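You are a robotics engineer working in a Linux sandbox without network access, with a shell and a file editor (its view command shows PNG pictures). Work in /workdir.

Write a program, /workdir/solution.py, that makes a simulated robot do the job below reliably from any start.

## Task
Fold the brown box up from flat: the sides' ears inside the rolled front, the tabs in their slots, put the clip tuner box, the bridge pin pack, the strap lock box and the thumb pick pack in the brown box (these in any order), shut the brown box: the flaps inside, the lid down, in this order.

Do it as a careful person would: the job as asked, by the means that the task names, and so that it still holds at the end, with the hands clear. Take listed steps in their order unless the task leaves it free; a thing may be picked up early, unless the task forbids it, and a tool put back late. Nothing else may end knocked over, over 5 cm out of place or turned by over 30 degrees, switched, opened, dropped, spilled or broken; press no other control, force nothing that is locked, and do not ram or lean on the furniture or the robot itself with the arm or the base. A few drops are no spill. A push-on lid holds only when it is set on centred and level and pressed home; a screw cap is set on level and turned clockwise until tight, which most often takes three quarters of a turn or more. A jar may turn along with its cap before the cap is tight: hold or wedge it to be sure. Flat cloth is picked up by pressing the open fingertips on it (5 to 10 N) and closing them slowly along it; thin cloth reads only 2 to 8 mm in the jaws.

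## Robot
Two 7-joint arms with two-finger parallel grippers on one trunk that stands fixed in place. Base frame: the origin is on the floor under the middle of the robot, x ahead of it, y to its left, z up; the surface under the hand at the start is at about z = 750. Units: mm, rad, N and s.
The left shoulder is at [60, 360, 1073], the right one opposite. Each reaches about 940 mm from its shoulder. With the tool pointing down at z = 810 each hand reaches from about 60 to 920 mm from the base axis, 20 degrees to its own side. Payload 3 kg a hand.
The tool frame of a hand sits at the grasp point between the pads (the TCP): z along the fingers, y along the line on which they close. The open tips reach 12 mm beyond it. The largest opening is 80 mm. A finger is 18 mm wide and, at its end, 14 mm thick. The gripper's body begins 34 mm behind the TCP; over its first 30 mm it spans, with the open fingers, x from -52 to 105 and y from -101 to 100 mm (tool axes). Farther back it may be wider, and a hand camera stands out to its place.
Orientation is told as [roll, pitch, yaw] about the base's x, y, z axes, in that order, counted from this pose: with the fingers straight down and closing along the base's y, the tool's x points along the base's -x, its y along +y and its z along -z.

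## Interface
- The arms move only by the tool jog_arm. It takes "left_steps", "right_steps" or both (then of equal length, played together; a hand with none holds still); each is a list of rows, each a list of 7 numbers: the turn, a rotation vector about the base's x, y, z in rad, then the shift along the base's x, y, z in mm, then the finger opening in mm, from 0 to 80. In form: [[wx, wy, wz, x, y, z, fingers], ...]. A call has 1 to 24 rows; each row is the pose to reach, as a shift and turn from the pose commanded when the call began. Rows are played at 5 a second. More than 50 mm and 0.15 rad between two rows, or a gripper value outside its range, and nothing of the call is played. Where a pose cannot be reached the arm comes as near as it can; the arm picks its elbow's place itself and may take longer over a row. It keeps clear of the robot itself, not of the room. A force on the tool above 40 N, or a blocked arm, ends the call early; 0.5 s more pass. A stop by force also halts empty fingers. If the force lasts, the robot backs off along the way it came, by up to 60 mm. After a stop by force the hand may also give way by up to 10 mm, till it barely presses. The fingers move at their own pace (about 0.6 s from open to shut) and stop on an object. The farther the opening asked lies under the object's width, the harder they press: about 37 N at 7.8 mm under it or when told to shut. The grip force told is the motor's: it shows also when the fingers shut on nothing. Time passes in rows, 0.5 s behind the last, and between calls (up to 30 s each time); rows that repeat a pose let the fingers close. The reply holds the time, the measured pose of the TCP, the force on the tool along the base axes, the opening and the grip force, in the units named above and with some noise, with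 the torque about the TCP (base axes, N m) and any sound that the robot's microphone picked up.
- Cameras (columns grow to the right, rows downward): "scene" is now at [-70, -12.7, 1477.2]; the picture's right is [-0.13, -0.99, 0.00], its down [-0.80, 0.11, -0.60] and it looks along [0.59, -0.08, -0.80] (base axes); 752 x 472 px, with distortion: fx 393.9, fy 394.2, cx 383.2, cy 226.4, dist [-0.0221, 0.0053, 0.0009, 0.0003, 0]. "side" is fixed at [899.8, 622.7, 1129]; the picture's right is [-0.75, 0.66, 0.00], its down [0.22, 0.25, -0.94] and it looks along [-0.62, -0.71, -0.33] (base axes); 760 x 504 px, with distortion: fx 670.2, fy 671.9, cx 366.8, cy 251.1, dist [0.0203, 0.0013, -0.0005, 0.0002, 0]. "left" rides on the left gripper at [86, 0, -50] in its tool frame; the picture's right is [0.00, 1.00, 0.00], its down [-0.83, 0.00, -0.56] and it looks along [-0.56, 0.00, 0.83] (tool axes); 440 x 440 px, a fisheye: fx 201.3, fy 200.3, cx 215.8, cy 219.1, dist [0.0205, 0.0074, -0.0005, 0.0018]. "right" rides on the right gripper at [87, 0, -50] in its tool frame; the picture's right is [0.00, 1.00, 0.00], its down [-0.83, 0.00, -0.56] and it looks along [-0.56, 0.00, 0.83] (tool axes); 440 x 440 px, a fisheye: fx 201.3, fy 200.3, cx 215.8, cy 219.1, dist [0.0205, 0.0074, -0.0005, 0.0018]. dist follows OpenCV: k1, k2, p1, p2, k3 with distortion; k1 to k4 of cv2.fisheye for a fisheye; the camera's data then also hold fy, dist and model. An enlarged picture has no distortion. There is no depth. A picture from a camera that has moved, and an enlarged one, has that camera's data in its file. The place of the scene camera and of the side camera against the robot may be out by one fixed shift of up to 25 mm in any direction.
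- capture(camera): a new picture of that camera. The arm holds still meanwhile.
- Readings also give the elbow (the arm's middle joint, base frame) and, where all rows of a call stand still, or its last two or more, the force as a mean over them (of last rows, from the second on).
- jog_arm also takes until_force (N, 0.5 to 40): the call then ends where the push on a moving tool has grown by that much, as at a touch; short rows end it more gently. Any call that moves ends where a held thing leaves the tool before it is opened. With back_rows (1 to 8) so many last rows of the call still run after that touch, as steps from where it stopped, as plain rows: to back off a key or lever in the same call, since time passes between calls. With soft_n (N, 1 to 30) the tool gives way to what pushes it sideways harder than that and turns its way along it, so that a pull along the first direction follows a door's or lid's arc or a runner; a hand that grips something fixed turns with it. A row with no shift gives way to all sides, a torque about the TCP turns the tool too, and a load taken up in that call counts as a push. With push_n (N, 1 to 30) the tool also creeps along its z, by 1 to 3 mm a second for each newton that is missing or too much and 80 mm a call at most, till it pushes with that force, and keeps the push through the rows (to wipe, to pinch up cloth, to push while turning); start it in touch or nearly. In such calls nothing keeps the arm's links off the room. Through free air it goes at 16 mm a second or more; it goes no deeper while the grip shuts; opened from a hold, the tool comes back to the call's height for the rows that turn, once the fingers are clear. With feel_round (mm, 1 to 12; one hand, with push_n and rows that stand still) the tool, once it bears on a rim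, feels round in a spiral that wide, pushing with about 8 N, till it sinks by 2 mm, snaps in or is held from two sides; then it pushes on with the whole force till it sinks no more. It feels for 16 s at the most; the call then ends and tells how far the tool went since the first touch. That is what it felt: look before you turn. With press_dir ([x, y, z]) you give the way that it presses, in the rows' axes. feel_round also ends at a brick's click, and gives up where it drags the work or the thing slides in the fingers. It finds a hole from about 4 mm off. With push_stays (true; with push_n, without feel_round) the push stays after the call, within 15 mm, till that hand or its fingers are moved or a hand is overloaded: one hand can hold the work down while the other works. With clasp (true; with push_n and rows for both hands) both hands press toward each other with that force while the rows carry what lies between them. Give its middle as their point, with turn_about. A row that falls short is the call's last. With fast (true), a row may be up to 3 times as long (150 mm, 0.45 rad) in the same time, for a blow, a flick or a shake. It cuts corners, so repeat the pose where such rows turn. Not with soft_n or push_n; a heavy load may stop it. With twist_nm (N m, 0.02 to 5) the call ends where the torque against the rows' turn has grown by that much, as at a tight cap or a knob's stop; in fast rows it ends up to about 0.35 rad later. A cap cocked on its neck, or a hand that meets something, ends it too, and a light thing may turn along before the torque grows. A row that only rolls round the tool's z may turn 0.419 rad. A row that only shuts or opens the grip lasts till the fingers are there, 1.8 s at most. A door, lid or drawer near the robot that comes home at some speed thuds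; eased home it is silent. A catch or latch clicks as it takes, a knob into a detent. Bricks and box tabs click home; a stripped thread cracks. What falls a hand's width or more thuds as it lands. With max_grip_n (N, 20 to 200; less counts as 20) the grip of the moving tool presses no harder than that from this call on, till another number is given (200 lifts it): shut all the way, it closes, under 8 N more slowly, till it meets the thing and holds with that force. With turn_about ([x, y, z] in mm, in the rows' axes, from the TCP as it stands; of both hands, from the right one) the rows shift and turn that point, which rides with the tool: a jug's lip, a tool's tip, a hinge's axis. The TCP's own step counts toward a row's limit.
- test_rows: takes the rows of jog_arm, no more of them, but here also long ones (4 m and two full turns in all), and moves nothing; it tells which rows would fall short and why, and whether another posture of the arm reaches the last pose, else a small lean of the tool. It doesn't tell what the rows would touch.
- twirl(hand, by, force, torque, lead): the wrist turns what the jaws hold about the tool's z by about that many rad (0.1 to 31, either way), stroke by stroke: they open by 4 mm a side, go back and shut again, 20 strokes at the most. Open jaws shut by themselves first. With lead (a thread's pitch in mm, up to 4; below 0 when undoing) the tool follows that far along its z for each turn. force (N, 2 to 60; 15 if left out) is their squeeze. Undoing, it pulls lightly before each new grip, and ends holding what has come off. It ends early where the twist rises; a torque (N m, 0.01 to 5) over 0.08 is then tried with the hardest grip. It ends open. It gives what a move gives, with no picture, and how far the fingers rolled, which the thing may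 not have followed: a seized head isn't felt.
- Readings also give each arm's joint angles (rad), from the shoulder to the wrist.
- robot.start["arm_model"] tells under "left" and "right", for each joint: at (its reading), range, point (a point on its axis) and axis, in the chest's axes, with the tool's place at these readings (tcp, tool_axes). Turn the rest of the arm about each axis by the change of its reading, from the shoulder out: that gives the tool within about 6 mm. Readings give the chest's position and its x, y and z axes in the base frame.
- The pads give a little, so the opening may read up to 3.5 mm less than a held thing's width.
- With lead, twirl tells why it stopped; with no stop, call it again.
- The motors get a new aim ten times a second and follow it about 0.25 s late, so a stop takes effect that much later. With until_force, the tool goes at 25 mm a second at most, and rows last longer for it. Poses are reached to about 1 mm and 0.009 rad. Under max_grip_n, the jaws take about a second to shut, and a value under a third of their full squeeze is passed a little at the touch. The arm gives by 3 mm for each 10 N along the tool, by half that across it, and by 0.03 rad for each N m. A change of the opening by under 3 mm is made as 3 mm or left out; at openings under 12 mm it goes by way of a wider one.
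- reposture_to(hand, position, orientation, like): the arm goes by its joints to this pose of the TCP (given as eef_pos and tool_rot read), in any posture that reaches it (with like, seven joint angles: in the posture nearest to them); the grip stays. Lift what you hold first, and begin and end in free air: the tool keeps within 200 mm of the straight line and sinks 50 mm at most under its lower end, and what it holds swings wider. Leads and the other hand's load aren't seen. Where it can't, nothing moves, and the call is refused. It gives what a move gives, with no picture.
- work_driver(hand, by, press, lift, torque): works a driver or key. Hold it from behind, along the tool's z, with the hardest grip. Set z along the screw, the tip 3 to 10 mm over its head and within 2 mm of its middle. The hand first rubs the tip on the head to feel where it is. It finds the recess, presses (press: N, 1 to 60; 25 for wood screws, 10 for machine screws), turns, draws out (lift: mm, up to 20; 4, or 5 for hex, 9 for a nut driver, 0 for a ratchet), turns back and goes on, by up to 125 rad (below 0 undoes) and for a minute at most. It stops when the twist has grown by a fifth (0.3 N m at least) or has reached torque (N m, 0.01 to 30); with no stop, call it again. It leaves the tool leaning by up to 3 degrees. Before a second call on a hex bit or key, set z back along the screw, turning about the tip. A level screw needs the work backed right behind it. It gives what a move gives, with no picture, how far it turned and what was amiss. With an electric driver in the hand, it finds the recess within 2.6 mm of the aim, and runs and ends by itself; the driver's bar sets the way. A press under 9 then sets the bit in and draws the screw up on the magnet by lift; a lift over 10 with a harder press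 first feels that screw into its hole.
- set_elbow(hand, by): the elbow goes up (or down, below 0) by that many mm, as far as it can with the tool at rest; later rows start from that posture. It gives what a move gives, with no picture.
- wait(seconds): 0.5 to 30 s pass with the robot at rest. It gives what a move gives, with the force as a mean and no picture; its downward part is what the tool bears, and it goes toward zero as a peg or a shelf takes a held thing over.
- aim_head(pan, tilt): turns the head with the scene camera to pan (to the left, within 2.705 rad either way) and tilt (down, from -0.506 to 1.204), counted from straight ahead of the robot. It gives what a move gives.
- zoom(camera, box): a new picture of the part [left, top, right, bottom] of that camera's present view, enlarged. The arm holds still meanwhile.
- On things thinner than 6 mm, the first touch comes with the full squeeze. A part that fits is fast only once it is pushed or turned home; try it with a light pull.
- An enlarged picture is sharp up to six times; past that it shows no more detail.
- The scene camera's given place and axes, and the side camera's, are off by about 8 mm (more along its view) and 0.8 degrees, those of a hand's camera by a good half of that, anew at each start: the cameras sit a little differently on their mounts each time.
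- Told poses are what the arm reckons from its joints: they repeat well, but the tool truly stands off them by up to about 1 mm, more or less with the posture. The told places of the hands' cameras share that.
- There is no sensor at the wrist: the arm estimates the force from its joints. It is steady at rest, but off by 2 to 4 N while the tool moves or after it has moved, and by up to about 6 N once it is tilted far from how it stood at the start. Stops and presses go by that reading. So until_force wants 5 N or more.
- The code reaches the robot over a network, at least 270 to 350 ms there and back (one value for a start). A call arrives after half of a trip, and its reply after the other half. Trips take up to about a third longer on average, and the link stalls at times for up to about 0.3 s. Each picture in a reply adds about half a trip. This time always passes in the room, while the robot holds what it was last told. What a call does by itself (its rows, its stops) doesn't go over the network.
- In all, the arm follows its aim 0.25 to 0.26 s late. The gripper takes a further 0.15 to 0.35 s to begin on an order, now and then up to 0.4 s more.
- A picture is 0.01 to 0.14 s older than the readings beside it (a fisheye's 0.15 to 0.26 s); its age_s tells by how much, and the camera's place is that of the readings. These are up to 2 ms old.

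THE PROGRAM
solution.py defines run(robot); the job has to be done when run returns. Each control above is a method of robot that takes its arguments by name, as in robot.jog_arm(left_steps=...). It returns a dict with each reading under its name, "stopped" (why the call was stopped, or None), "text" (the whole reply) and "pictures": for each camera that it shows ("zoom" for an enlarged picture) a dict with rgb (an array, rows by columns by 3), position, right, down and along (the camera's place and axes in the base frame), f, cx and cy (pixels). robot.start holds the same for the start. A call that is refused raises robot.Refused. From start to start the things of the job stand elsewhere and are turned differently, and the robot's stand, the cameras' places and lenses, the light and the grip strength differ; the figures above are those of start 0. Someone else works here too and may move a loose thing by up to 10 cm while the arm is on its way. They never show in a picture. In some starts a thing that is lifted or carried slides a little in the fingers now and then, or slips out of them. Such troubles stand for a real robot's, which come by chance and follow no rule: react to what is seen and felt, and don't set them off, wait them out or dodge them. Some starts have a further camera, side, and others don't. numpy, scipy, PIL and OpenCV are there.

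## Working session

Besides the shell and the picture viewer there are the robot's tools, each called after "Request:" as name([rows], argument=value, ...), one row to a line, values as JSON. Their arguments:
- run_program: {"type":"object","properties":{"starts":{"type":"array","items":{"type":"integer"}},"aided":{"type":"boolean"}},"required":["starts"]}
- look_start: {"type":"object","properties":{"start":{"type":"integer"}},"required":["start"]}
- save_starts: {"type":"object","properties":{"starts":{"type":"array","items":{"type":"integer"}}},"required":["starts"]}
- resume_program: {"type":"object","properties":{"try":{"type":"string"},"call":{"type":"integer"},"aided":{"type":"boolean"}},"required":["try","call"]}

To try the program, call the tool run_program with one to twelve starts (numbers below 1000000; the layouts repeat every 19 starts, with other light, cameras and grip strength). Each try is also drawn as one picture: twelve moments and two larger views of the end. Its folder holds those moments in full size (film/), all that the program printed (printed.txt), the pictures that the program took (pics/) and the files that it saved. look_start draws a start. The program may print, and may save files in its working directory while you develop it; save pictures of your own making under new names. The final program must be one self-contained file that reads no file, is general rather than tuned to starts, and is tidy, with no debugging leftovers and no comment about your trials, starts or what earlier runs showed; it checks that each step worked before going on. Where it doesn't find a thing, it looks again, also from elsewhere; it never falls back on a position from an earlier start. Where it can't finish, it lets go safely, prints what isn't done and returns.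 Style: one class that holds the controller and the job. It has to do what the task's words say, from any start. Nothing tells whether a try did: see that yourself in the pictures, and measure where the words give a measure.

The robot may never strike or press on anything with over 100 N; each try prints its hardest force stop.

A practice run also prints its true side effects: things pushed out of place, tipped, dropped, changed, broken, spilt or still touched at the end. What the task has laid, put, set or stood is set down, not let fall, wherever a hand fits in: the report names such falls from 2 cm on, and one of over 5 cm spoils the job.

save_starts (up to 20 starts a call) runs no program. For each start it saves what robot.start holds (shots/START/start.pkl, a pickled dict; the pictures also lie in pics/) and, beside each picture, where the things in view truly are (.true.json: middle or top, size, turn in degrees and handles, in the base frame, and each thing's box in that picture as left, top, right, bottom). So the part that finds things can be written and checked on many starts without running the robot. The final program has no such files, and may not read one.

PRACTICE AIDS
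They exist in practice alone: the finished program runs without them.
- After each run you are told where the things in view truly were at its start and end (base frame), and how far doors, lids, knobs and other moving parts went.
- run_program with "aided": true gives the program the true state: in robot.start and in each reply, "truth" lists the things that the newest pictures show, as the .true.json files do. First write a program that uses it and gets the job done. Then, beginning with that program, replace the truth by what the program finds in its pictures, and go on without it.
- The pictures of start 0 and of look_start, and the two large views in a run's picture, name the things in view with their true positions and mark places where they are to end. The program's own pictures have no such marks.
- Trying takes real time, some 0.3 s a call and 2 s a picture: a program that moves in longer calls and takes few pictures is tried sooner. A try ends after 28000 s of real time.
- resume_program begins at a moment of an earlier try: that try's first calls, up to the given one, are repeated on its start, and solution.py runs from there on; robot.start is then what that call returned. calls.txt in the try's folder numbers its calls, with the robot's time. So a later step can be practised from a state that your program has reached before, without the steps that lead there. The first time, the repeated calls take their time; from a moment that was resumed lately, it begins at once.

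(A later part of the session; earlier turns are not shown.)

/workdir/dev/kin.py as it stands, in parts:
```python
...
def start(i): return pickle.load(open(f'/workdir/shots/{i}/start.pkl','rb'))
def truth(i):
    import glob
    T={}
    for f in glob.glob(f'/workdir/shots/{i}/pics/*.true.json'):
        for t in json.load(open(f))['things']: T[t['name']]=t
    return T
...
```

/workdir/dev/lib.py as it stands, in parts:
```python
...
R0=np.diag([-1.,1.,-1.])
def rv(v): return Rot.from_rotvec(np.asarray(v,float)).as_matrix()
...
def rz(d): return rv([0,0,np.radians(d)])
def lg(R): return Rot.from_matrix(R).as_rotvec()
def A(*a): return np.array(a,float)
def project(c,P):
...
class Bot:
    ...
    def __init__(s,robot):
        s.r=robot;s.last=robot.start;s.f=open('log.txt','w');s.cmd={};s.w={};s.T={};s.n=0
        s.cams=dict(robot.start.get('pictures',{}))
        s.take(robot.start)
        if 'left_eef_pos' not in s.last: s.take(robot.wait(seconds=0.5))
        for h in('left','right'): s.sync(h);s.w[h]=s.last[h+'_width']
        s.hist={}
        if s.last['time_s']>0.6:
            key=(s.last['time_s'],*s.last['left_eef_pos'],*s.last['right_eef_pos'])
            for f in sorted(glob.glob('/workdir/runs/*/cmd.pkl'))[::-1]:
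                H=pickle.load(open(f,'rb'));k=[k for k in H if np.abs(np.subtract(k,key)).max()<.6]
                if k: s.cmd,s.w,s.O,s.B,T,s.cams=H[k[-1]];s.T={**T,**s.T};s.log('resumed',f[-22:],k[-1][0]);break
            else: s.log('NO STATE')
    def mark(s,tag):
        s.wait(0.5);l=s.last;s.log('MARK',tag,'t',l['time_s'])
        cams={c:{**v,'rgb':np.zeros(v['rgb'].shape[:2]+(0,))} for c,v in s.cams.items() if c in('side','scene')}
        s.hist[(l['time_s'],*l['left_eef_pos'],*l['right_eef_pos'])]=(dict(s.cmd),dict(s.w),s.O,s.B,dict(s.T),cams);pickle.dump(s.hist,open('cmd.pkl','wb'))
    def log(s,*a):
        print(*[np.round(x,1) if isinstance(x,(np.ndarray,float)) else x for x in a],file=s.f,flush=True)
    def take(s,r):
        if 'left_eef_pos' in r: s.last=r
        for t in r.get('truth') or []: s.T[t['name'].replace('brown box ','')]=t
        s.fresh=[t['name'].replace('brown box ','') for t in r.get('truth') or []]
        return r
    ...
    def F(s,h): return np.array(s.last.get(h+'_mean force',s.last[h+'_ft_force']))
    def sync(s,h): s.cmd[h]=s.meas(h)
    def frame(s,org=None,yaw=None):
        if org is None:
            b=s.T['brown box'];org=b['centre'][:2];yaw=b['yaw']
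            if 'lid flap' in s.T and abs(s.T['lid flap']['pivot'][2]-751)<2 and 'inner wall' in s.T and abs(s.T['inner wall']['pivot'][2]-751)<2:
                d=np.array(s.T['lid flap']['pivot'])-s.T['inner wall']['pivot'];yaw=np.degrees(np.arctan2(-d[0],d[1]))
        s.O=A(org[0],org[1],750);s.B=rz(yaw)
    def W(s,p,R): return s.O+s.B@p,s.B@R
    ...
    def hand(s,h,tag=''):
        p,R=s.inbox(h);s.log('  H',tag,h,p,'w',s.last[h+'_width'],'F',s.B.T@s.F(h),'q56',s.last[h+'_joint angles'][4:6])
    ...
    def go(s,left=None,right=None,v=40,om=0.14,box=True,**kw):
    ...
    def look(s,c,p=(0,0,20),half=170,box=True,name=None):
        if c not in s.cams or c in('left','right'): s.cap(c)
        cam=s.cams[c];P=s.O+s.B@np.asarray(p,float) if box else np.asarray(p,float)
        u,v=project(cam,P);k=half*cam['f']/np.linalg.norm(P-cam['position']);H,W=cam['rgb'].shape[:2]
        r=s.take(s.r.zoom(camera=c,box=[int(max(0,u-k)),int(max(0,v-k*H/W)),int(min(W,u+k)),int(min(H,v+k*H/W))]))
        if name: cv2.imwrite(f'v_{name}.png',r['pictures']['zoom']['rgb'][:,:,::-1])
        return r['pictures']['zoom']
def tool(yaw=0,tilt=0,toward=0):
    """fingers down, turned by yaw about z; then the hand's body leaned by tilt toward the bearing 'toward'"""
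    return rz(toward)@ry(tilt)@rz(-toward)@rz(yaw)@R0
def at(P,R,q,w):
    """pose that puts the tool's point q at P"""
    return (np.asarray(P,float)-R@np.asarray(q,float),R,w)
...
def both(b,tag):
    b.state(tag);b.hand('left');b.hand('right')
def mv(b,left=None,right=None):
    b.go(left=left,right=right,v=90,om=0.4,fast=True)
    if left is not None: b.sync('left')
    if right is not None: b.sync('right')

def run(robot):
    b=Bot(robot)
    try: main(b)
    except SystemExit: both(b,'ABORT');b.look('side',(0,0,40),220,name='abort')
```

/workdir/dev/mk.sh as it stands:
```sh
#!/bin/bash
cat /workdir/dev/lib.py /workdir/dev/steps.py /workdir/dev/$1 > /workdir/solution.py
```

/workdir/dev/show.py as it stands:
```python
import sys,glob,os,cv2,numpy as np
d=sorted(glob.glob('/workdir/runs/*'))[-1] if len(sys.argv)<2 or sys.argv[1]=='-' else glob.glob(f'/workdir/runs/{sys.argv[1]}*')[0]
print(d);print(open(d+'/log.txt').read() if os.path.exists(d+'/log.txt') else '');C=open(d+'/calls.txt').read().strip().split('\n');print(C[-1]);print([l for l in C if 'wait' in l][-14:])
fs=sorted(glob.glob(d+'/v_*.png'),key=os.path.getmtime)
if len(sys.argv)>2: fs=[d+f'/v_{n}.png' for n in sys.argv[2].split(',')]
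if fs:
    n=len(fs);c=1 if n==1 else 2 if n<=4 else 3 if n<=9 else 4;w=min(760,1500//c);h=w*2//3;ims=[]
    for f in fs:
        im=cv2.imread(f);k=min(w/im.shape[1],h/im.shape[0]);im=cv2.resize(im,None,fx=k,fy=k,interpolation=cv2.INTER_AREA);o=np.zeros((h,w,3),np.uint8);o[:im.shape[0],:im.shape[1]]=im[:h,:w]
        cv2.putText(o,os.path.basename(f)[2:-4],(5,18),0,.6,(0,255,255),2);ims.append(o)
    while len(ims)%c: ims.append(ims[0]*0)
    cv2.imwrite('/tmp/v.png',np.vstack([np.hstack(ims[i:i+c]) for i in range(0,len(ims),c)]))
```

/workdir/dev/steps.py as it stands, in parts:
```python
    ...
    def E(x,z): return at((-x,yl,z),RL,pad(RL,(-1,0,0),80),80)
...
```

View /tmp/l.png

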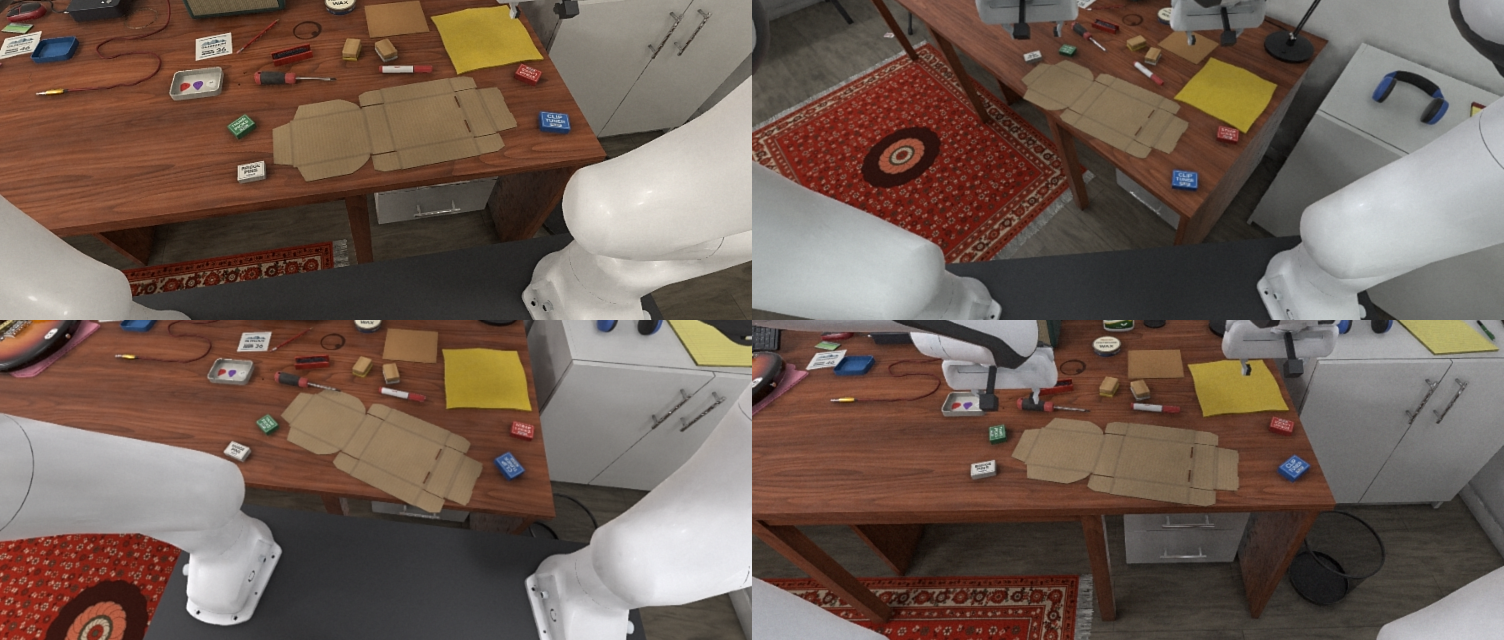

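```bash
cd /workdir/dev; cat > edge.py <<'E'
import cv2,numpy as np,pickle
from kin import *
def rect(c,O,B,xr,yr,res,z=0):
    ys,xs=np.meshgrid(np.arange(yr[1],yr[0],-res),np.arange(xr[1],xr[0],-res))
    P=np.stack([xs,ys,0*xs+z],-1)@B.T+O;uv=project(c,P).astype(np.float32)
    return cv2.remap(c['rgb'],uv[...,0],uv[...,1],1)
def samp(im,c,P):
    uv=project(c,P).astype(np.float32);return cv2.remap(im,uv[...,0],uv[...,1],1)
def bench(c,O,B):
    rgb=c['rgb'].astype(np.float32)+4;red=rgb[...,0]-rgb[...,1]
    best=[]
    for a in np.arange(-35,35.1,.5):
        s,d=np.meshgrid(np.arange(-330,450,6.),np.arange(-300,-60,1.));P=np.stack([d,s,0*d],-1)@(B@rz(a)).T+O
        v=samp(red,c,P);g=np.clip(v[6:]-v[:-6],-12,12).mean(1)*(np.median(v[6:],axis=1)>.6*np.median(v[-40:].max(0)))
        k=g.argmax();best.append((g[k],a,-300+3+k))
    return max(best)
if __name__=='__main__':
    out={};ims=[]
    for i in range(19):
        S=start(i);c=S['pictures']['scene'];T=truth(i);t=T['brown box'];B=rz(t['yaw']);O=A(*t['centre'][:2],750)
        g,a,d=bench(c,O,B);E=B@rz(a);n=E[:,0];out[i]=(t['yaw']+a,O@n+d)
        it=[np.round((E.T@(A(*T[k]['centre'])-O))[:2]-(d,0)).astype(int).tolist() for k in('clip tuner box','strap lock box','bridge pin pack','thumb pick pack') if k in T]
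        print(i,f'g{g:.0f} rel {a:.0f} d {d} edge yaw {t["yaw"]+a:.0f} dist {O@n+d:.0f}',it)
        im=rect(c,O+n*d,E,(-140,360),(-400,500),3)[:,:,::-1].copy();cv2.line(im,(0,120),(20,120),(0,255,255));cv2.line(im,(280,120),(300,120),(0,255,255));cv2.putText(im,str(i),(5,20),0,.7,(0,255,255),2);ims.append(im)
    pickle.dump(out,open('edges.pkl','wb'));ims.append(im*0)
    cv2.imwrite('/tmp/l.png',np.vstack([np.hstack(ims[k:k+5]) for k in range(0,20,5)]))
E
python3 edge.py
```

```text
0 g11 rel -2 d -168 edge yaw 2 dist 297 [[104, -282], [259, -282], [91, 400], [220, 427]]
1 g10 rel 4 d -121 edge yaw 2 dist 356 [[137, -271], [265, -275], [121, 433], [275, 407]]
2 g11 rel 16 d -195 edge yaw 0 dist 290 [[97, -264], [287, -194], [231, 415], [86, 342]]
3 g10 rel -6 d -157 edge yaw 0 dist 305 [[99, -237], [239, -283], [64, 444], [166, 437]]
4 g11 rel 8 d -143 edge yaw 0 dist 262 [[88, -269], [210, -275], [52, 409], [158, 428]]
5 g9 rel 18 d -109 edge yaw 0 dist 221 [[93, -301], [186, -278], [73, 458], [241, 429]]
6 g8 rel -25 d -140 edge yaw 1 dist 308 [[58, -243], [223, -311], [151, 435], [264, 399]]
7 g9 rel -13 d -126 edge yaw 0 dist 254 [[75, -251], [266, -293], [77, 420], [248, 340]]
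8 g9 rel -5 d -124 edge yaw 1 dist 358 [[103, -277], [180, -266], [85, 483], [265, 411]]
9 g8 rel 14 d -162 edge yaw 2 dist 437 [[107, -324], [250, -338], [153, 416], [272, 403]]
10 g10 rel -18 d -147 edge yaw 0 dist 224 [[46, -241], [188, -251], [146, 468], [196, 366]]
11 g9 rel 14 d -166 edge yaw 2 dist 311 [[86, -260], [219, -222], [90, 457], [190, 413]]
12 g9 rel -22 d -184 edge yaw 0 dist 236 [[130, -267], [207, -266], [166, 451], [252, 443]]
13 g11 rel 17 d -197 edge yaw 1 dist 287 [[130, -275], [252, -335], [96, 400], [96, 248]]
14 g8 rel -22 d -145 edge yaw -0 dist 263 [[121, -258], [248, -254], [143, 401], [223, 368]]
15 g11 rel -12 d -173 edge yaw 0 dist 354 [[76, -215], [234, -297], [84, 436], [223, 389]]
16 g10 rel -10 d -131 edge yaw -44 dist 278 [[56, -285], [252, -295], [122, 397], [222, 329]]
17 g9 rel 21 d -133 edge yaw 0 dist 212 [[120, -269], [233, -312], [83, 427], [175, 374]]
18 g9 rel 6 d -157 edge yaw 0 dist 231 [[109, -257], [277, -257], [126, 480], [280, 454]]
```

View /tmp/l.png

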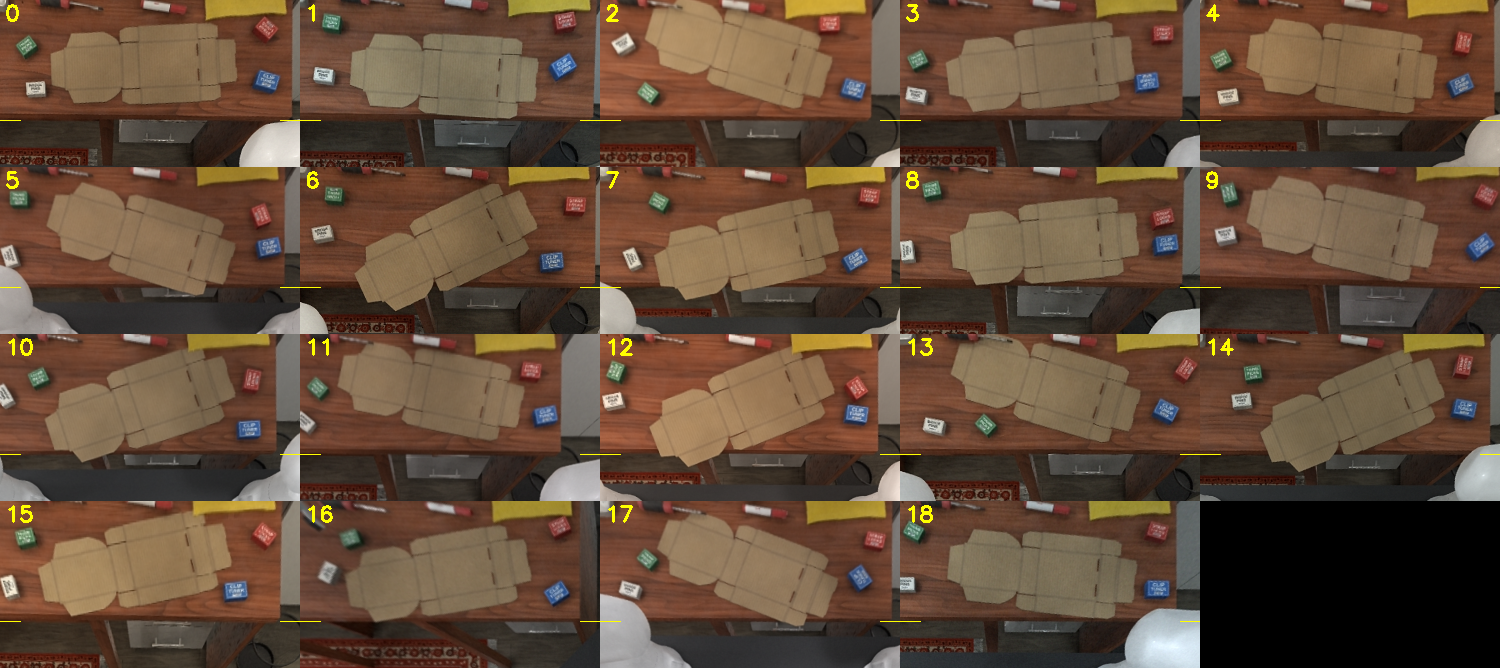

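```bash
cd /workdir/dev
python3 - <<'E'
s=open('lib.py').read()
old=s[s.index("def mv(b"):s.index("def run(robot)")]
new='''def split(R,h):
    z=R[:,2];a=np.cross([0,0,-1],z);n=np.linalg.norm(a);t=a/n*np.arctan2(n,-z[2]) if n>1e-9 else a
    Y=rv(-t)@R@R0;y=np.degrees(np.arctan2(Y[1,0],Y[0,0]));lo=-115 if h=='right' else -245
    return (y-lo)%360+lo,t
def mv(b,left=None,right=None):
    P={}
    for h,path in(('left',left),('right',right)):
        if path is None: continue
        p0,Ra=b.cmd[h];out=[]
        for p,R,w in path:
            p,R=b.W(np.asarray(p,float),R);(y0,t0),(y1,t1)=split(Ra,h),split(R,h)
            n=int(np.ceil(max(1e-3,np.linalg.norm(p-p0)/80,(np.radians(abs(y1-y0))+np.linalg.norm(t1-t0))/.38)))
            out+=[(p0+(p-p0)*k,rv(t0+(t1-t0)*k)@rz(y0+(y1-y0)*k)@R0,w) for k in np.arange(1,n+1)/n]
            if len(path)>1: out.append(out[-1])
            p0,Ra=p,R
        P[h]=out
    b.go(**P,v=140,om=0.44,fast=True,box=False)
    for h in P: b.sync(h)

'''
s=s.replace(old,new);open('lib.py','w').write(s)
E
cp steps.py steps_old.py; cat > steps.py <<'E'
OTHER={'left':'right','right':'left'}
def along_y(g,lean): return tool(180 if g>0 else 0,lean,0 if g>0 else 180)
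def along_x(g,lean): return tool(-90 if g>0 else 90,lean,0 if g>0 else 180)
def press(b,h,n,rows=2):
    p,R=b.cmd[h];b.go(**{h:[(p,R,b.w[h])]*rows},box=False,push_n=n,push_stays=True,press_dir=[0,0,-1])
def lift(b,h,dz,v=40):
    b.sync(h);p,R=b.cmd[h];b.go(**{h:[(p+A(0,0,dz),R,b.w[h])]},box=False,v=v);b.sync(h)
def u(a): return np.cos(np.radians(a)),np.sin(np.radians(a))
def slide(b,h,org,yaw,n=10):
    q=lambda z: at((0,40,z),along_y(1,0),(0,0,12),80)
    mv(b,**{h:[q(60)]});b.go(**{h:[q(15),q(5),q(3)]},v=25);press(b,h,n)
    b.frame(org,yaw);p,R,w=q(0);p[2]=b.cmd[h][0][2]-750
    b.go(**{h:[(p,R,w)]*2},v=15,om=.08,push_n=n,press_dir=[0,0,-1]);b.hand(h,'slid');lift(b,h,40)
def pair(b,near,hx,d,y,w,rep,top=52,end=168):
    far=OTHER[near];ex=hx+d
    def pin(x,z,dy=-20,lean=7): return at((x,y+dy,z),along_y(1,lean),(0,0,12),w)
    def S(g,x,z,lean,dy=0): return at((g*x,y+dy,z),along_y(g,lean),(-8.8,0,12),w)
    def H(x,z,depth=11,lean=15): return at((x,y+20,z),along_y(-1,lean),(-8.8,0,12-depth),w)
    def G(**k): return {{'near':near,'far':far}[a]:v for a,v in k.items()}
    mv(b,**G(far=[pin(hx+14,45)],near=[H(-ex-10,45)]))
    b.go(**G(far=[pin(hx+14,15),pin(hx+14,5),pin(hx+14,3)],near=[H(-ex-10,20),H(-ex-10,1)]),v=25);press(b,far,20)
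    def Z(a,dr): c,s=u(a);return H(hx-(ex+hx+dr)*c,1+(ex+hx+dr)*s)
    b.go(**G(near=[Z(0,2),Z(.5,-3),Z(2,-5),Z(5,-6)]+[Z(a,-7) for a in(10,17,24,31,38,45,top,top)]),v=28);rep('z')
    b.go(**G(near=[Z(a,dr) for a,dr in((40,-5),(28,-2),(18,6),(14,18))]),v=45);rep('z rest')
    b.go(**G(far=[pin(hx+14,25),pin(hx+14,55),pin(-20,55,lean=14)],near=[H(-ex-14,1)]),v=40);b.sync(far);rep('z free')
    b.go(**G(far=[pin(-20,15,lean=14),pin(-20,6,lean=14),pin(-20,4,lean=14)]),v=25);press(b,far,20)
    def N(a,dr): c,s=u(a);return H(-hx-(d+dr)*c,1+(d+dr)*s)
    b.go(**G(near=[N(0,6),N(0,1),N(4,-3),N(14,-4),N(28,-4),N(42,-4),N(55,-4),N(62,-4),N(62,-4)]),v=28);rep('n')
    b.go(**G(near=[N(40,0),N(20,10),S(-1,ex+8,8,14,20)]),v=30)
    b.go(**G(far=[pin(-20,30,lean=14),pin(-20,60,lean=14),S(1,ex+10,55,14),S(1,ex+10,20,14),S(1,ex+8,6,14)]),v=40);rep('n free');b.mark('set')
    def two(L): return G(far=[S(1,x,z,l,-9) for x,z,l in L],near=[S(-1,x,z,l,9) for x,z,l in L])
    def Q(a,r=d*.68,n=1.4): c,s=u(a);return (hx+r*c+n*s,1.4+r*s-n*c,14)
    b.go(**two([(ex+6,6,14),(ex-12,6,14),(ex-22,9,14),(hx+16,14,14)]),v=10);rep('sq')
    b.go(**two([Q(75),Q(90)]),v=10);rep('sq')
    b.go(**two([Q(a) for a in(105,120,135,150,160,end,end,end)]),v=12);rep('top')
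    b.go(**two([Q(a) for a in(150,125,100,80)]+[(hx+15,75,14)]),v=25);b.sync('left');b.sync('right')
E
cat > e7.py <<'E'
def main(b):
    def rep(t): b.look('side',(0,0,40),200,name=t.replace(' ',''));both(b,t)
    mv(b,left=[at((-140,150,150),along_y(-1,15),(0,0,12),80)],right=[at((0,-20,150),along_y(1,0),(0,0,12),80)])
    slide(b,'right',(385,-182),0);rep('slid');b.mark('slid')
    pair(b,'left',68.6,49.4,10,80,rep);rep('done')
    b.mark('sides')
E
./mk.sh e7.py
```

```text
(no output)
```

Request:
resume_program(try="015_start0", call=3, aided=true)

```text
start 0: the program ran to its end; ended at 11 s after 3 calls; force stops 1, the hardest at 41 N; side effects: none; picture: runs/024_start0/film.png
truly, at the start (base frame, mm): brown box middle [470.0, -182.0, 751.0], turned 3.0 degrees; clip tuner box middle [413.0, -466.0, 759.0], turned -106.0 degrees; brown box inside top [470.0, -181.0, 753.0], turned 3.0 degrees; bridge pin pack middle [383.0, 216.0, 758.0], turned -86.0 degrees; strap lock box middle [568.0, -462.0, 759.0], turned 48.0 degrees; thumb pick pack middle [511.0, 246.0, 758.0], turned -52.0 degrees; brown box inner wall middle [480.0, -355.0, 751.0], turned to 0.0 degrees (shut 90.0, open 0.0); brown box wall top middle [478.0, -327.0, 751.0], turned to -0.0 degrees (shut 90.0, open 0.0); brown box right front ear middle [571.0, -294.0, 751.0], turned to -0.0 degrees (shut 90.0, open 0.0); brown box front wall middle [477.0, -299.0, 751.0], turned to -0.0 degrees (shut 90.0, open 0.0); cross screwdriver middle [645.0, 120.0, 765.0], turned -97.0 degrees; brown box left front ear middle [383.0, -305.0, 751.0], turned to -0.0 degrees (shut 90.0, open 0.0); largest hex key middle [727.0, 130.0, 765.0], turned to -0.0 degrees (shut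 0.0, open 180.0); microfibre cloth middle [737.0, -402.0, 753.0], its own corners [[602.0, -290.0, 753.0], [623.0, -528.0, 754.0], [864.0, -509.0, 753.0], [843.0, -271.0, 753.0]], 100% lying open; second hex key middle [733.0, 136.0, 765.0], turned to -0.0 degrees (shut 0.0, open 180.0); third hex key middle [737.0, 141.0, 765.0], turned to -0.0 degrees (shut 0.0, open 180.0)
truly, at the end (base frame, mm): brown box middle [470.0, -182.0, 751.0], turned 3.0 degrees; clip tuner box middle [413.0, -466.0, 759.0], turned -106.0 degrees; brown box inside top [470.0, -181.0, 753.0], turned 3.0 degrees; bridge pin pack middle [383.0, 216.0, 758.0], turned -86.0 degrees; strap lock box middle [568.0, -462.0, 759.0], turned 48.0 degrees; thumb pick pack middle [511.0, 246.0, 758.0], turned -52.0 degrees; brown box right back ear middle [557.0, -61.0, 751.0], turned to 0.0 degrees (shut 90.0, open 0.0); brown box left side middle [376.0, -188.0, 751.0], turned to -0.0 degrees (shut 90.0, open 0.0); brown box back wall middle [463.0, -66.0, 751.0], turned to -0.0 degrees (shut 90.0, open 0.0); brown box right side middle [564.0, -177.0, 751.0], turned to -0.0 degrees (shut 90.0, open 0.0); brown box front wall middle [477.0, -299.0, 751.0], turned to -0.0 degrees (shut 90.0, open 0.0); brown box left front ear middle [383.0, -305.0, 751.0], turned to -0.0 degrees (shut 90.0, open 0.0); marker pen middle [635.0, -160.0, 759.0], turned -99.0 degrees; brown box wall top middle [478.0, -327.0, 751.0], turned to -0.0 degrees (shut 90.0, open 0.0); brown box left back ear middle [369.0, -72.0, 751.0], turned to 0.0 degrees (shut 90.0, open 0.0); brown box right lid wing middle [540.0, 54.0, 751.0], turned to 0.0 degrees (shut 90.0, open 0.0)
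truly, parts that move: brown box inner wall turns from 90 (shut) to 0 (open) degrees: 0 at the start, 0 to 0 on the way, 0 at the end; brown box wall top turns from 90 (shut) to 0 (open) degrees: -0 at the start, -0 to -0 on the way, -0 at the end; brown box right front ear turns from 90 (shut) to 0 (open) degrees: -0 at the start, -0 to -0 on the way, -0 at the end; brown box front wall turns from 90 (shut) to 0 (open) degrees: -0 at the start, -0 to -0 on the way, -0 at the end; brown box left front ear turns from 90 (shut) to 0 (open) degrees: -0 at the start, -0 to -0 on the way, -0 at the end; largest hex key turns from 0 (shut) to 180 (open) degrees: -0 at the start, -0 to -0 on the way, -0 at the end; second hex key turns from 0 (shut) to 180 (open) degrees: -0 at the start, -0 to -0 on the way, -0 at the end; third hex key turns from 0 (shut) to 180 (open) degrees: -0 at the start, -0 to -0 on the way, -0 at the end
```

```bash
cd /workdir/dev; python3 show.py
```

```text
/workdir/runs/024_start0
resumed uns/015_start0/cmd.pkl 7.3
  ! stopped in row 4 (left hand): the arm was blocked (hand on the other arm) 
  ! stopped in row 3 (right hand): the force on the tool passed its limit at 41 N (the readings are from after the ['right hand out of reach, approached as far as the arm can: row 2 (row 2: the arm would meet the other arm; short by 13.0 mm and 0.105 rad)']
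  S ABORT rbaea=0 lsi=-0 bawa=-0 rsi=-0 frwa=-0 lfrea=-0 wato=-0 lbaea=0 rliwi=0 box[0. 0. 1.] y3.0 t0
  H  left [ 66.3  88.2 120.5] w 80.0 F [1.1 1.8 2.1] q56 [-0.326, 0.843]
  H  right [-39.6 -15.5 120.6] w 80.0 F [-1.5 -1.9  1.7] q56 [0.073, 0.368]

6 10.4 s zoom
['3 7.3 s wait']
```

```bash
cd /workdir/dev; cat > e7.py <<'E'
def main(b):
    def rep(t): b.look('side',(0,0,40),200,name=t.replace(' ',''));both(b,t)
    b.frame((470,-182),3.4)
    mv(b,left=[at((-140,330,150),along_y(-1,15),(0,0,12),80)],right=[at((0,-20,150),along_y(1,0),(0,0,12),80)])
    slide(b,'right',(385,-182),0);rep('slid');b.mark('slid')
    pair(b,'left',68.6,49.4,10,80,rep);rep('done')
    b.mark('sides')
E
./mk.sh e7.py; python3 - <<'E'
from kin import *
for i in range(19):
    S=start(i);print(i,np.round(S['left_eef_pos']),np.round(S['right_eef_pos']),np.round(S['left_tool_rot'],1),np.round(S['right_tool_rot'],1),list(S['pictures']),S['head pan, tilt'])
E
```

```text
0 [ 655.  138. 1059.] [ 540. -409.  982.] [0. 0. 0.] [0. 0. 0.] ['scene', 'right', 'left', 'side'] [-0.134, 0.932]
1 [ 487.  222. 1036.] [ 451. -258. 1083.] [0. 0. 0.] [0. 0. 0.] ['scene', 'right', 'left', 'side'] [-0.007, 0.881]
2 [ 527.  167. 1063.] [ 536. -241. 1009.] [ 0.  0. -0.] [0. 0. 0.] ['scene', 'right', 'left', 'side'] [-0.079, 0.927]
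3 [ 534.  216. 1090.] [ 499. -320. 1022.] [0. 0. 0.] [0. 0. 0.] ['scene', 'right', 'left', 'side'] [-0.065, 0.932]
4 [ 480.   71. 1045.] [ 494. -319. 1087.] [0. 0. 0.] [0. 0. 0.] ['scene', 'right', 'left', 'side'] [-0.045, 0.981]
5 [ 444.  298. 1084.] [ 584. -115. 1055.] [0. 0. 0.] [0. 0. 0.] ['scene', 'right', 'left', 'side'] [0.079, 1.026]
6 [ 522.  284. 1030.] [ 524. -228. 1042.] [-0.  0.  0.] [0. 0. 0.] ['scene', 'right', 'left', 'side'] [0.019, 0.883]
7 [ 640.  228. 1035.] [ 606. -251. 1016.] [0. 0. 0.] [0. 0. 0.] ['scene', 'right', 'left', 'side'] [0.162, 0.981]
8 [ 518.  146. 1017.] [ 451. -384. 1092.] [0. 0. 0.] [0. 0. 0.] ['scene', 'right', 'left', 'side'] [-0.138, 0.895]
9 [567. 243. 985.] [ 600. -271. 1020.] [0. 0. 0.] [0. 0. 0.] ['scene', 'right', 'left', 'side'] [-0.005, 0.806]
10 [608. 232. 997.] [ 596. -310. 1070.] [0. 0. 0.] [ 0. -0. -0.] ['scene', 'right', 'left', 'side'] [0.07, 1.026]
11 [ 533.  156. 1063.] [ 502. -312. 1032.] [ 0.  0. -0.] [0. 0. 0.] ['scene', 'right', 'left', 'side'] [0.026, 0.965]
12 [ 516.  177. 1037.] [ 610. -310. 1039.] [ 0.  0. -0.] [0. 0. 0.] ['scene', 'right', 'left', 'side'] [0.007, 0.977]
13 [ 468.  255. 1066.] [ 552. -180. 1072.] [ 0.  0. -0.] [ 0.  0. -0.] ['scene', 'right', 'left', 'side'] [0.073, 0.932]
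14 [620. 111. 993.] [ 519. -388. 1058.] [0. 0. 0.] [0. 0. 0.] ['scene', 'right', 'left', 'side'] [-0.178, 0.946]
15 [ 620.  222. 1047.] [ 486. -231. 1071.] [0. 0. 0.] [0. 0. 0.] ['scene', 'right', 'left', 'side'] [0.065, 0.904]
16 [ 550.  174. 1060.] [ 534. -225. 1029.] [0. 0. 0.] [ 0. -0.  0.] ['scene', 'right', 'left', 'side'] [-0.073, 0.887]
17 [ 469.  335. 1066.] [ 653. -101. 1083.] [ 0. -0. -0.] [0. 0. 0.] ['scene', 'right', 'left', 'side'] [0.113, 1.019]
18 [ 573.   44. 1053.] [ 465. -469. 1047.] [0. 0. 0.] [ 0.  0. -0.] ['scene', 'right', 'left', 'side'] [-0.232, 0.941]
```

Request:
run_program(starts=[0], aided=true)

```text
start 0: the program ran to its end; ended at 21 s after 13 calls; force stops 0; side effects: order box is still touched; picture: runs/025_start0/film.png
truly, at the start (base frame, mm): brown box middle [470.0, -182.0, 751.0], turned 3.0 degrees; clip tuner box middle [413.0, -466.0, 759.0], turned -106.0 degrees; brown box inside top [470.0, -181.0, 753.0], turned 3.0 degrees; bridge pin pack middle [383.0, 216.0, 758.0], turned -86.0 degrees; strap lock box middle [568.0, -462.0, 759.0], turned 48.0 degrees; thumb pick pack middle [511.0, 246.0, 758.0], turned -52.0 degrees; brown box inner wall middle [480.0, -355.0, 751.0], turned to 0.0 degrees (shut 90.0, open 0.0); brown box wall top middle [478.0, -327.0, 751.0], turned to -0.0 degrees (shut 90.0, open 0.0); brown box right front ear middle [571.0, -294.0, 751.0], turned to -0.0 degrees (shut 90.0, open 0.0); brown box front wall middle [477.0, -299.0, 751.0], turned to -0.0 degrees (shut 90.0, open 0.0); cross screwdriver middle [645.0, 120.0, 765.0], turned -97.0 degrees; brown box left front ear middle [383.0, -305.0, 751.0], turned to -0.0 degrees (shut 90.0, open 0.0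); largest hex key middle [727.0, 130.0, 765.0], turned to -0.0 degrees (shut 0.0, open 180.0); microfibre cloth middle [737.0, -402.0, 753.0], its own corners [[602.0, -290.0, 753.0], [623.0, -528.0, 754.0], [864.0, -509.0, 753.0], [843.0, -271.0, 753.0]], 100% lying open; second hex key middle [733.0, 136.0, 765.0], turned to -0.0 degrees (shut 0.0, open 180.0); third hex key middle [737.0, 141.0, 765.0], turned to -0.0 degrees (shut 0.0, open 180.0)
truly, at the end (base frame, mm): brown box middle [423.0, -183.0, 751.0], turned 0.0 degrees; clip tuner box middle [413.0, -466.0, 759.0], turned -106.0 degrees; brown box inside top [423.0, -181.0, 753.0], turned 0.0 degrees; bridge pin pack middle [383.0, 216.0, 758.0], turned -86.0 degrees; strap lock box middle [568.0, -462.0, 759.0], turned 48.0 degrees; thumb pick pack middle [511.0, 246.0, 758.0], turned -52.0 degrees; brown box right side middle [517.0, -182.0, 752.0], turned to 0.2 degrees (shut 90.0, open 0.0); brown box left side middle [329.0, -183.0, 752.0], turned to 0.1 degrees (shut 90.0, open 0.0); brown box front wall middle [424.0, -299.0, 752.0], turned to 0.1 degrees (shut 90.0, open 0.0); brown box right front ear middle [518.0, -300.0, 752.0], turned to 0.0 degrees (shut 90.0, open 0.0); brown box right back ear middle [517.0, -66.0, 752.0], turned to 0.3 degrees (shut 90.0, open 0.0); brown box back wall middle [423.0, -66.0, 751.0], turned to 0.1 degrees (shut 90.0, open 0.0); brown box left back ear middle [329.0, -67.0, 752.0], turned to 0.2 degrees (shut 90.0, open 0.0); brown box wall top middle [424.0, -328.0, 752.0], turned to 0.0 degrees (shut 90.0, open 0.0); marker pen middle [635.0, -160.0, 759.0], turned -99.0 degrees; brown box inner wall middle [424.0, -356.0, 752.0], turned to -0.0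 degrees (shut 90.0, open 0.0)
truly, parts that move: brown box inner wall turns from 90 (shut) to 0 (open) degrees: 0 at the start, 0 to 0 on the way, -0 at the end; brown box wall top turns from 90 (shut) to 0 (open) degrees: -0 at the start, -0 to -0 on the way, 0 at the end; brown box right front ear turns from 90 (shut) to 0 (open) degrees: -0 at the start, -0 to -0 on the way, 0 at the end; brown box front wall turns from 90 (shut) to 0 (open) degrees: -0 at the start, -0 to 0.1 on the way, 0.1 at the end; brown box left front ear turns from 90 (shut) to 0 (open) degrees: -0 at the start, -0 to -0 on the way, -0 at the end; largest hex key turns from 0 (shut) to 180 (open) degrees: -0 at the start, -0 to -0 on the way, -0 at the end; second hex key turns from 0 (shut) to 180 (open) degrees: -0 at the start, -0 to -0 on the way, -0 at the end; third hex key turns from 0 (shut) to 180 (open) degrees: -0 at the start, -0 to -0 on the way, -0 at the end
```

```bash
cd /workdir/dev; python3 show.py
```

```text
/workdir/runs/025_start0
  H slid right [ 1.7 40.2 15.2] w 80.0 F [ 3.6 -1.9 10.6] q56 [-0.199, 0.112]
  S slid lsi=0 bawa=-0 lbaea=0 rsi=0 rbaea=0 frwa=0 lfrea=-0 lliwi=0 wato=0 lifl=0 box[38. -1.  1.] y0.0 t0
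  H  left [-77.4 320.8 161.3] w 80.0 F [ 1.  -2.9 -0.7] q56 [-0.328, 0.354]
  H  right [-0.2 39.8 51.7] w 80.0 F [ 0.3 -0.9 -0.4] q56 [-0.143, 0.215]
MARK slid t 12.7
  !  ['left hand out of reach, approached as far as the arm can: row 10 (row 10: the arm would meet the other arm; short by 23.0 mm and 0.0 rad)']
  S ABORT rsi=0 lsi=0 frwa=0 rfrea=0 rbaea=0 bawa=0 lbaea=0 wato=0 inwa=-0 box[38. -1.  1.] y0.0 t0
  H  left [-82.5  30.2 109.4] w 80.0 F [ 0.5 -1.1  0.6] q56 [-0.735, 0.583]
  H  right [ 84.9 -10.2  15.8] w 80.0 F [-6.4 -3.9 21.4] q56 [-0.052, 0.372]

13 20.3 s zoom
['8 12.7 s wait']
```

```bash
cd /workdir/dev; tail -c 900 ../runs/002_start0/printed.txt; cat > e8.py <<'E'
def main(b):
    def where(): b.look('side',(0,0,40),200);t=b.T['brown box'];return A(*t['centre'][:2],t['yaw'])
    mv(b,left=[at((-140,330,150),along_y(-1,15),(0,0,12),80)])
    p=where();s=1
    for n,v,d in((5,5,40),(5,30,60),(12,5,40),(12,30,60),(25,5,40),(25,15,60),(25,40,60)):
        b.frame(p[:2],p[2]);q=lambda x,z: at((x,40,z),along_y(1,0),(0,0,12),80)
        x0=-s*15
        b.go(right=[q(x0,20),q(x0,5),q(x0,3)],v=25);press(b,'right',n);z=b.cmd['right'][0][2]-762
        b.go(right=[q(x0+s*d,z)]*2,v=v,push_n=n,press_dir=[0,0,-1]);F=b.F('right');lift(b,'right',20)
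        r=where();b.log(n,v,s*d,'moved',r-p,F);p=r;s=1 if p[0]<440 else -1
E
./mk.sh e8.py
```

```text
, 'shut_open': [90.0, 0.0]}, {'name': 'brown box left front ear', 'centre': [383.0, -305.0, 751.0], 'handles': [[394.0, -327.0, 751.0]], 'moves': 'turns', 'axis': [-1.0, -0.06, 0.0], 'pivot': [381.0, -276.0, 751.0], 'now': -0.0, 'shut_open': [90.0, 0.0]}, {'name': 'brown box left lid wing', 'centre': [373.0, 44.0, 751.0], 'handles': [[357.0, 55.0, 751.0]], 'moves': 'turns', 'axis': [-0.06, 1.0, 0.0], 'pivot': [392.0, 42.0, 751.0], 'now': 0.0, 'shut_open': [90.0, 0.0]}, {'name': 'brown box right front ear', 'centre': [571.0, -294.0, 751.0], 'handles': [[568.0, -317.0, 751.0]], 'moves': 'turns', 'axis': [-1.0, -0.06, 0.0], 'pivot': [570.0, -265.0, 751.0], 'now': -0.0, 'shut_open': [90.0, 0.0]}, {'name': 'brown box back wall', 'centre': [463.0, -66.0, 751.0], 'moves': 'turns', 'axis': [1.0, 0.06, 0.0], 'pivot': [465.0, -91.0, 751.0], 'now': -0.0, 'shut_open': [90.0, 0.0]}], 'pictures': {}}
```

Request:
resume_program(try="025_start0", call=8, aided=true)

```text
start 0: the program ran to its end; ended at 16 s after 2 calls; force stops 0; side effects: none; picture: runs/026_start0/film.png
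truly, at the start (base frame, mm): brown box middle [470.0, -182.0, 751.0], turned 3.0 degrees; clip tuner box middle [413.0, -466.0, 759.0], turned -106.0 degrees; brown box inside top [470.0, -181.0, 753.0], turned 3.0 degrees; bridge pin pack middle [383.0, 216.0, 758.0], turned -86.0 degrees; strap lock box middle [568.0, -462.0, 759.0], turned 48.0 degrees; thumb pick pack middle [511.0, 246.0, 758.0], turned -52.0 degrees; brown box inner wall middle [480.0, -355.0, 751.0], turned to 0.0 degrees (shut 90.0, open 0.0); brown box wall top middle [478.0, -327.0, 751.0], turned to -0.0 degrees (shut 90.0, open 0.0); brown box right front ear middle [571.0, -294.0, 751.0], turned to -0.0 degrees (shut 90.0, open 0.0); brown box front wall middle [477.0, -299.0, 751.0], turned to -0.0 degrees (shut 90.0, open 0.0); cross screwdriver middle [645.0, 120.0, 765.0], turned -97.0 degrees; brown box left front ear middle [383.0, -305.0, 751.0], turned to -0.0 degrees (shut 90.0, open 0.0); largest hex key middle [727.0, 130.0, 765.0], turned to -0.0 degrees (shut 0.0, open 180.0); microfibre cloth middle [737.0, -402.0, 753.0], its own corners [[602.0, -290.0, 753.0], [623.0, -528.0, 754.0], [864.0, -509.0, 753.0], [843.0, -271.0, 753.0]], 100% lying open; second hex key middle [733.0, 136.0, 765.0], turned to -0.0 degrees (shut 0.0, open 180.0); third hex key middle [737.0, 141.0, 765.0], turned to -0.0 degrees (shut 0.0, open 180.0)
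truly, at the end (base frame, mm): brown box middle [423.0, -183.0, 751.0], turned 0.0 degrees; clip tuner box middle [413.0, -466.0, 759.0], turned -106.0 degrees; brown box inside top [423.0, -181.0, 753.0], turned 0.0 degrees; bridge pin pack middle [383.0, 216.0, 758.0], turned -86.0 degrees; strap lock box middle [568.0, -462.0, 759.0], turned 48.0 degrees; thumb pick pack middle [511.0, 246.0, 758.0], turned -52.0 degrees; brown box left side middle [328.0, -183.0, 752.0], turned to 0.1 degrees (shut 90.0, open 0.0); brown box back wall middle [422.0, -66.0, 751.0], turned to -0.0 degrees (shut 90.0, open 0.0); brown box left back ear middle [328.0, -67.0, 752.0], turned to 0.2 degrees (shut 90.0, open 0.0); brown box right side middle [517.0, -182.0, 752.0], turned to 0.2 degrees (shut 90.0, open 0.0); brown box right back ear middle [516.0, -66.0, 752.0], turned to 0.3 degrees (shut 90.0, open 0.0); brown box front wall middle [423.0, -300.0, 752.0], turned to 0.1 degrees (shut 90.0, open 0.0); brown box left front ear middle [329.0, -301.0, 752.0], turned to -0.0 degrees (shut 90.0, open 0.0); brown box wall top middle [423.0, -328.0, 752.0], turned to 0.0 degrees (shut 90.0, open 0.0); brown box left lid wing middle [338.0, 49.0, 752.0], turned to 0.0 degrees (shut 90.0, open 0.0); brown box lid middle [422.0, 46.0, 751.0], turned to 0.0 degrees (shut 90.0, open 0.0)
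truly, parts that move: brown box inner wall turns from 90 (shut) to 0 (open) degrees: 0 at the start, 0 to 0 on the way, 0 at the end; brown box wall top turns from 90 (shut) to 0 (open) degrees: -0 at the start, -0 to -0 on the way, 0 at the end; brown box right front ear turns from 90 (shut) to 0 (open) degrees: -0 at the start, -0 to -0 on the way, -0 at the end; brown box front wall turns from 90 (shut) to 0 (open) degrees: -0 at the start, -0 to 0.1 on the way, 0.1 at the end; brown box left front ear turns from 90 (shut) to 0 (open) degrees: -0 at the start, -0 to -0 on the way, -0 at the end; largest hex key turns from 0 (shut) to 180 (open) degrees: -0 at the start, -0 to -0 on the way, -0 at the end; second hex key turns from 0 (shut) to 180 (open) degrees: -0 at the start, -0 to -0 on the way, -0 at the end; third hex key turns from 0 (shut) to 180 (open) degrees: -0 at the start, -0 to -0 on the way, -0 at the end
```

```bash
cd /workdir/dev; python3 show.py
```

```text
/workdir/runs/026_start0
resumed uns/025_start0/cmd.pkl 12.7
  !  ["left hand out of reach, approached as far as the arm can: row 1 (row 1: the arm would meet the robot's body; short by 30.0 mm and 0.017 rad)"]
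  S ABORT lsi=0 bawa=-0 lbaea=0 rsi=0 rbaea=0 frwa=0 lfrea=-0 wato=0 lliwi=0 li=0 box[38. -1.  1.] y0.0 t0
  H  left [-113.5  326.1  161.5] w 80.0 F [ 0.3  0.1 -0.4] q56 [-1.129, 0.735]
  H  right [-0.2 40.  52. ] w 80.0 F [-0.5 -1.1  0.9] q56 [-0.141, 0.216]

10 15.3 s zoom
['8 12.7 s wait']
```

```bash
cd /workdir/dev; cat >> lib.py <<'E'
def test(b,box=True,**P):
    a={};N=max(map(len,P.values()))
    for h,path in P.items():
        p0,Ra=b.cmd[h];rows=[]
        for p,R,w in path+[path[-1]]*(N-len(path)):
            if box: p,R=b.W(np.asarray(p,float),R)
            rows.append([*map(float,lg(R@Ra.T)),*map(float,p-p0),float(w)])
        a[h+'_steps']=rows
    try: return b.r.test_rows(**a)['text']
    except b.r.Refused as e: return 'REFUSED '+str(e)
E
cat > e9.py <<'E'
import re
def main(b):
    first=True
    for h in('left','right'):
      for lean,cam in((15,0),(30,0),(15,180)):
        b.log(h,lean,cam,'rows x, cols y -230..270')
        for x in(165,200,250,310):
            o=[]
            for y in(-230,-130,-30,70,170,270):
                sg=1 if h=='right' else -1
                R=tool(cam,lean,180);pre=[] if not cam else [(A(500,-250*sg,1000),tool(90*sg),80),(A(500,-250*sg,1000),tool(179*sg),80)]
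                P={h:pre+[at((x+150,y,860),R,(0,0,12),80),at((x,y,790),R,(0,0,12),80),at((x,y,740),R,(0,0,12),80)],OTHER[h]:[(A(550,550*sg,1050),tool(0),80)]}
                t=test(b,False,**P)
                if first or (x,y,lean,cam)==(165,270,15,0): b.log(t[:700]);first=False
                m=re.findall(r'row (\d+): ([^;]*); short by ([\d.]+)',t)
                o.append('ok' if not m else f"{m[-1][1].split()[-1]}{float(m[-1][2]):.0f}@{m[0][0]}")
            b.log('  ',x,*[f'{k:12}' for k in o])
E
./mk.sh e9.py
```

```text
(no output)
```

Request:
run_program(starts=[0], aided=true)

```text
start 0: the program ran to its end; ended at 48 s after 144 calls; force stops 0; side effects: none; picture: runs/027_start0/film.png
truly, at the start (base frame, mm): brown box middle [470.0, -182.0, 751.0], turned 3.0 degrees; clip tuner box middle [413.0, -466.0, 759.0], turned -106.0 degrees; brown box inside top [470.0, -181.0, 753.0], turned 3.0 degrees; bridge pin pack middle [383.0, 216.0, 758.0], turned -86.0 degrees; strap lock box middle [568.0, -462.0, 759.0], turned 48.0 degrees; thumb pick pack middle [511.0, 246.0, 758.0], turned -52.0 degrees; brown box inner wall middle [480.0, -355.0, 751.0], turned to 0.0 degrees (shut 90.0, open 0.0); brown box wall top middle [478.0, -327.0, 751.0], turned to -0.0 degrees (shut 90.0, open 0.0); brown box right front ear middle [571.0, -294.0, 751.0], turned to -0.0 degrees (shut 90.0, open 0.0); brown box front wall middle [477.0, -299.0, 751.0], turned to -0.0 degrees (shut 90.0, open 0.0); cross screwdriver middle [645.0, 120.0, 765.0], turned -97.0 degrees; brown box left front ear middle [383.0, -305.0, 751.0], turned to -0.0 degrees (shut 90.0, open 0.0); largest hex key middle [727.0, 130.0, 765.0], turned to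 -0.0 degrees (shut 0.0, open 180.0); microfibre cloth middle [737.0, -402.0, 753.0], its own corners [[602.0, -290.0, 753.0], [623.0, -528.0, 754.0], [864.0, -509.0, 753.0], [843.0, -271.0, 753.0]], 100% lying open; second hex key middle [733.0, 136.0, 765.0], turned to -0.0 degrees (shut 0.0, open 180.0); third hex key middle [737.0, 141.0, 765.0], turned to -0.0 degrees (shut 0.0, open 180.0)
truly, at the end (base frame, mm): brown box middle [470.0, -182.0, 751.0], turned 3.0 degrees; clip tuner box middle [413.0, -466.0, 759.0], turned -106.0 degrees; brown box inside top [470.0, -181.0, 753.0], turned 3.0 degrees; bridge pin pack middle [383.0, 216.0, 758.0], turned -86.0 degrees; strap lock box middle [568.0, -462.0, 759.0], turned 48.0 degrees; thumb pick pack middle [511.0, 246.0, 758.0], turned -52.0 degrees; brown box inner wall middle [480.0, -355.0, 751.0], turned to 0.0 degrees (shut 90.0, open 0.0); brown box wall top middle [478.0, -327.0, 751.0], turned to -0.0 degrees (shut 90.0, open 0.0); brown box right front ear middle [571.0, -294.0, 751.0], turned to -0.0 degrees (shut 90.0, open 0.0); brown box front wall middle [477.0, -299.0, 751.0], turned to -0.0 degrees (shut 90.0, open 0.0); cross screwdriver middle [645.0, 120.0, 765.0], turned -97.0 degrees; brown box left front ear middle [383.0, -305.0, 751.0], turned to -0.0 degrees (shut 90.0, open 0.0); largest hex key middle [727.0, 130.0, 765.0], turned to -0.0 degrees (shut 0.0, open 180.0); microfibre cloth middle [737.0, -402.0, 753.0], its own corners [[602.0, -290.0, 753.0], [623.0, -528.0, 754.0], [864.0, -509.0, 753.0], [843.0, -271.0, 753.0]], 100% lying open; second hex key middle [733.0, 136.0, 765.0], turned to -0.0 degrees (shut 0.0, open 180.0); third hex key middle [737.0, 141.0, 765.0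], turned to -0.0 degrees (shut 0.0, open 180.0)
truly, parts that move: brown box inner wall turns from 90 (shut) to 0 (open) degrees: 0 at the start, 0 to 0 on the way, 0 at the end; brown box wall top turns from 90 (shut) to 0 (open) degrees: -0 at the start, -0 to -0 on the way, -0 at the end; brown box right front ear turns from 90 (shut) to 0 (open) degrees: -0 at the start, -0 to -0 on the way, -0 at the end; brown box front wall turns from 90 (shut) to 0 (open) degrees: -0 at the start, -0 to -0 on the way, -0 at the end; brown box left front ear turns from 90 (shut) to 0 (open) degrees: -0 at the start, -0 to -0 on the way, -0 at the end; largest hex key turns from 0 (shut) to 180 (open) degrees: -0 at the start, -0 to -0 on the way, -0 at the end; second hex key turns from 0 (shut) to 180 (open) degrees: -0 at the start, -0 to -0 on the way, -0 at the end; third hex key turns from 0 (shut) to 180 (open) degrees: -0 at the start, -0 to -0 on the way, -0 at the end
```

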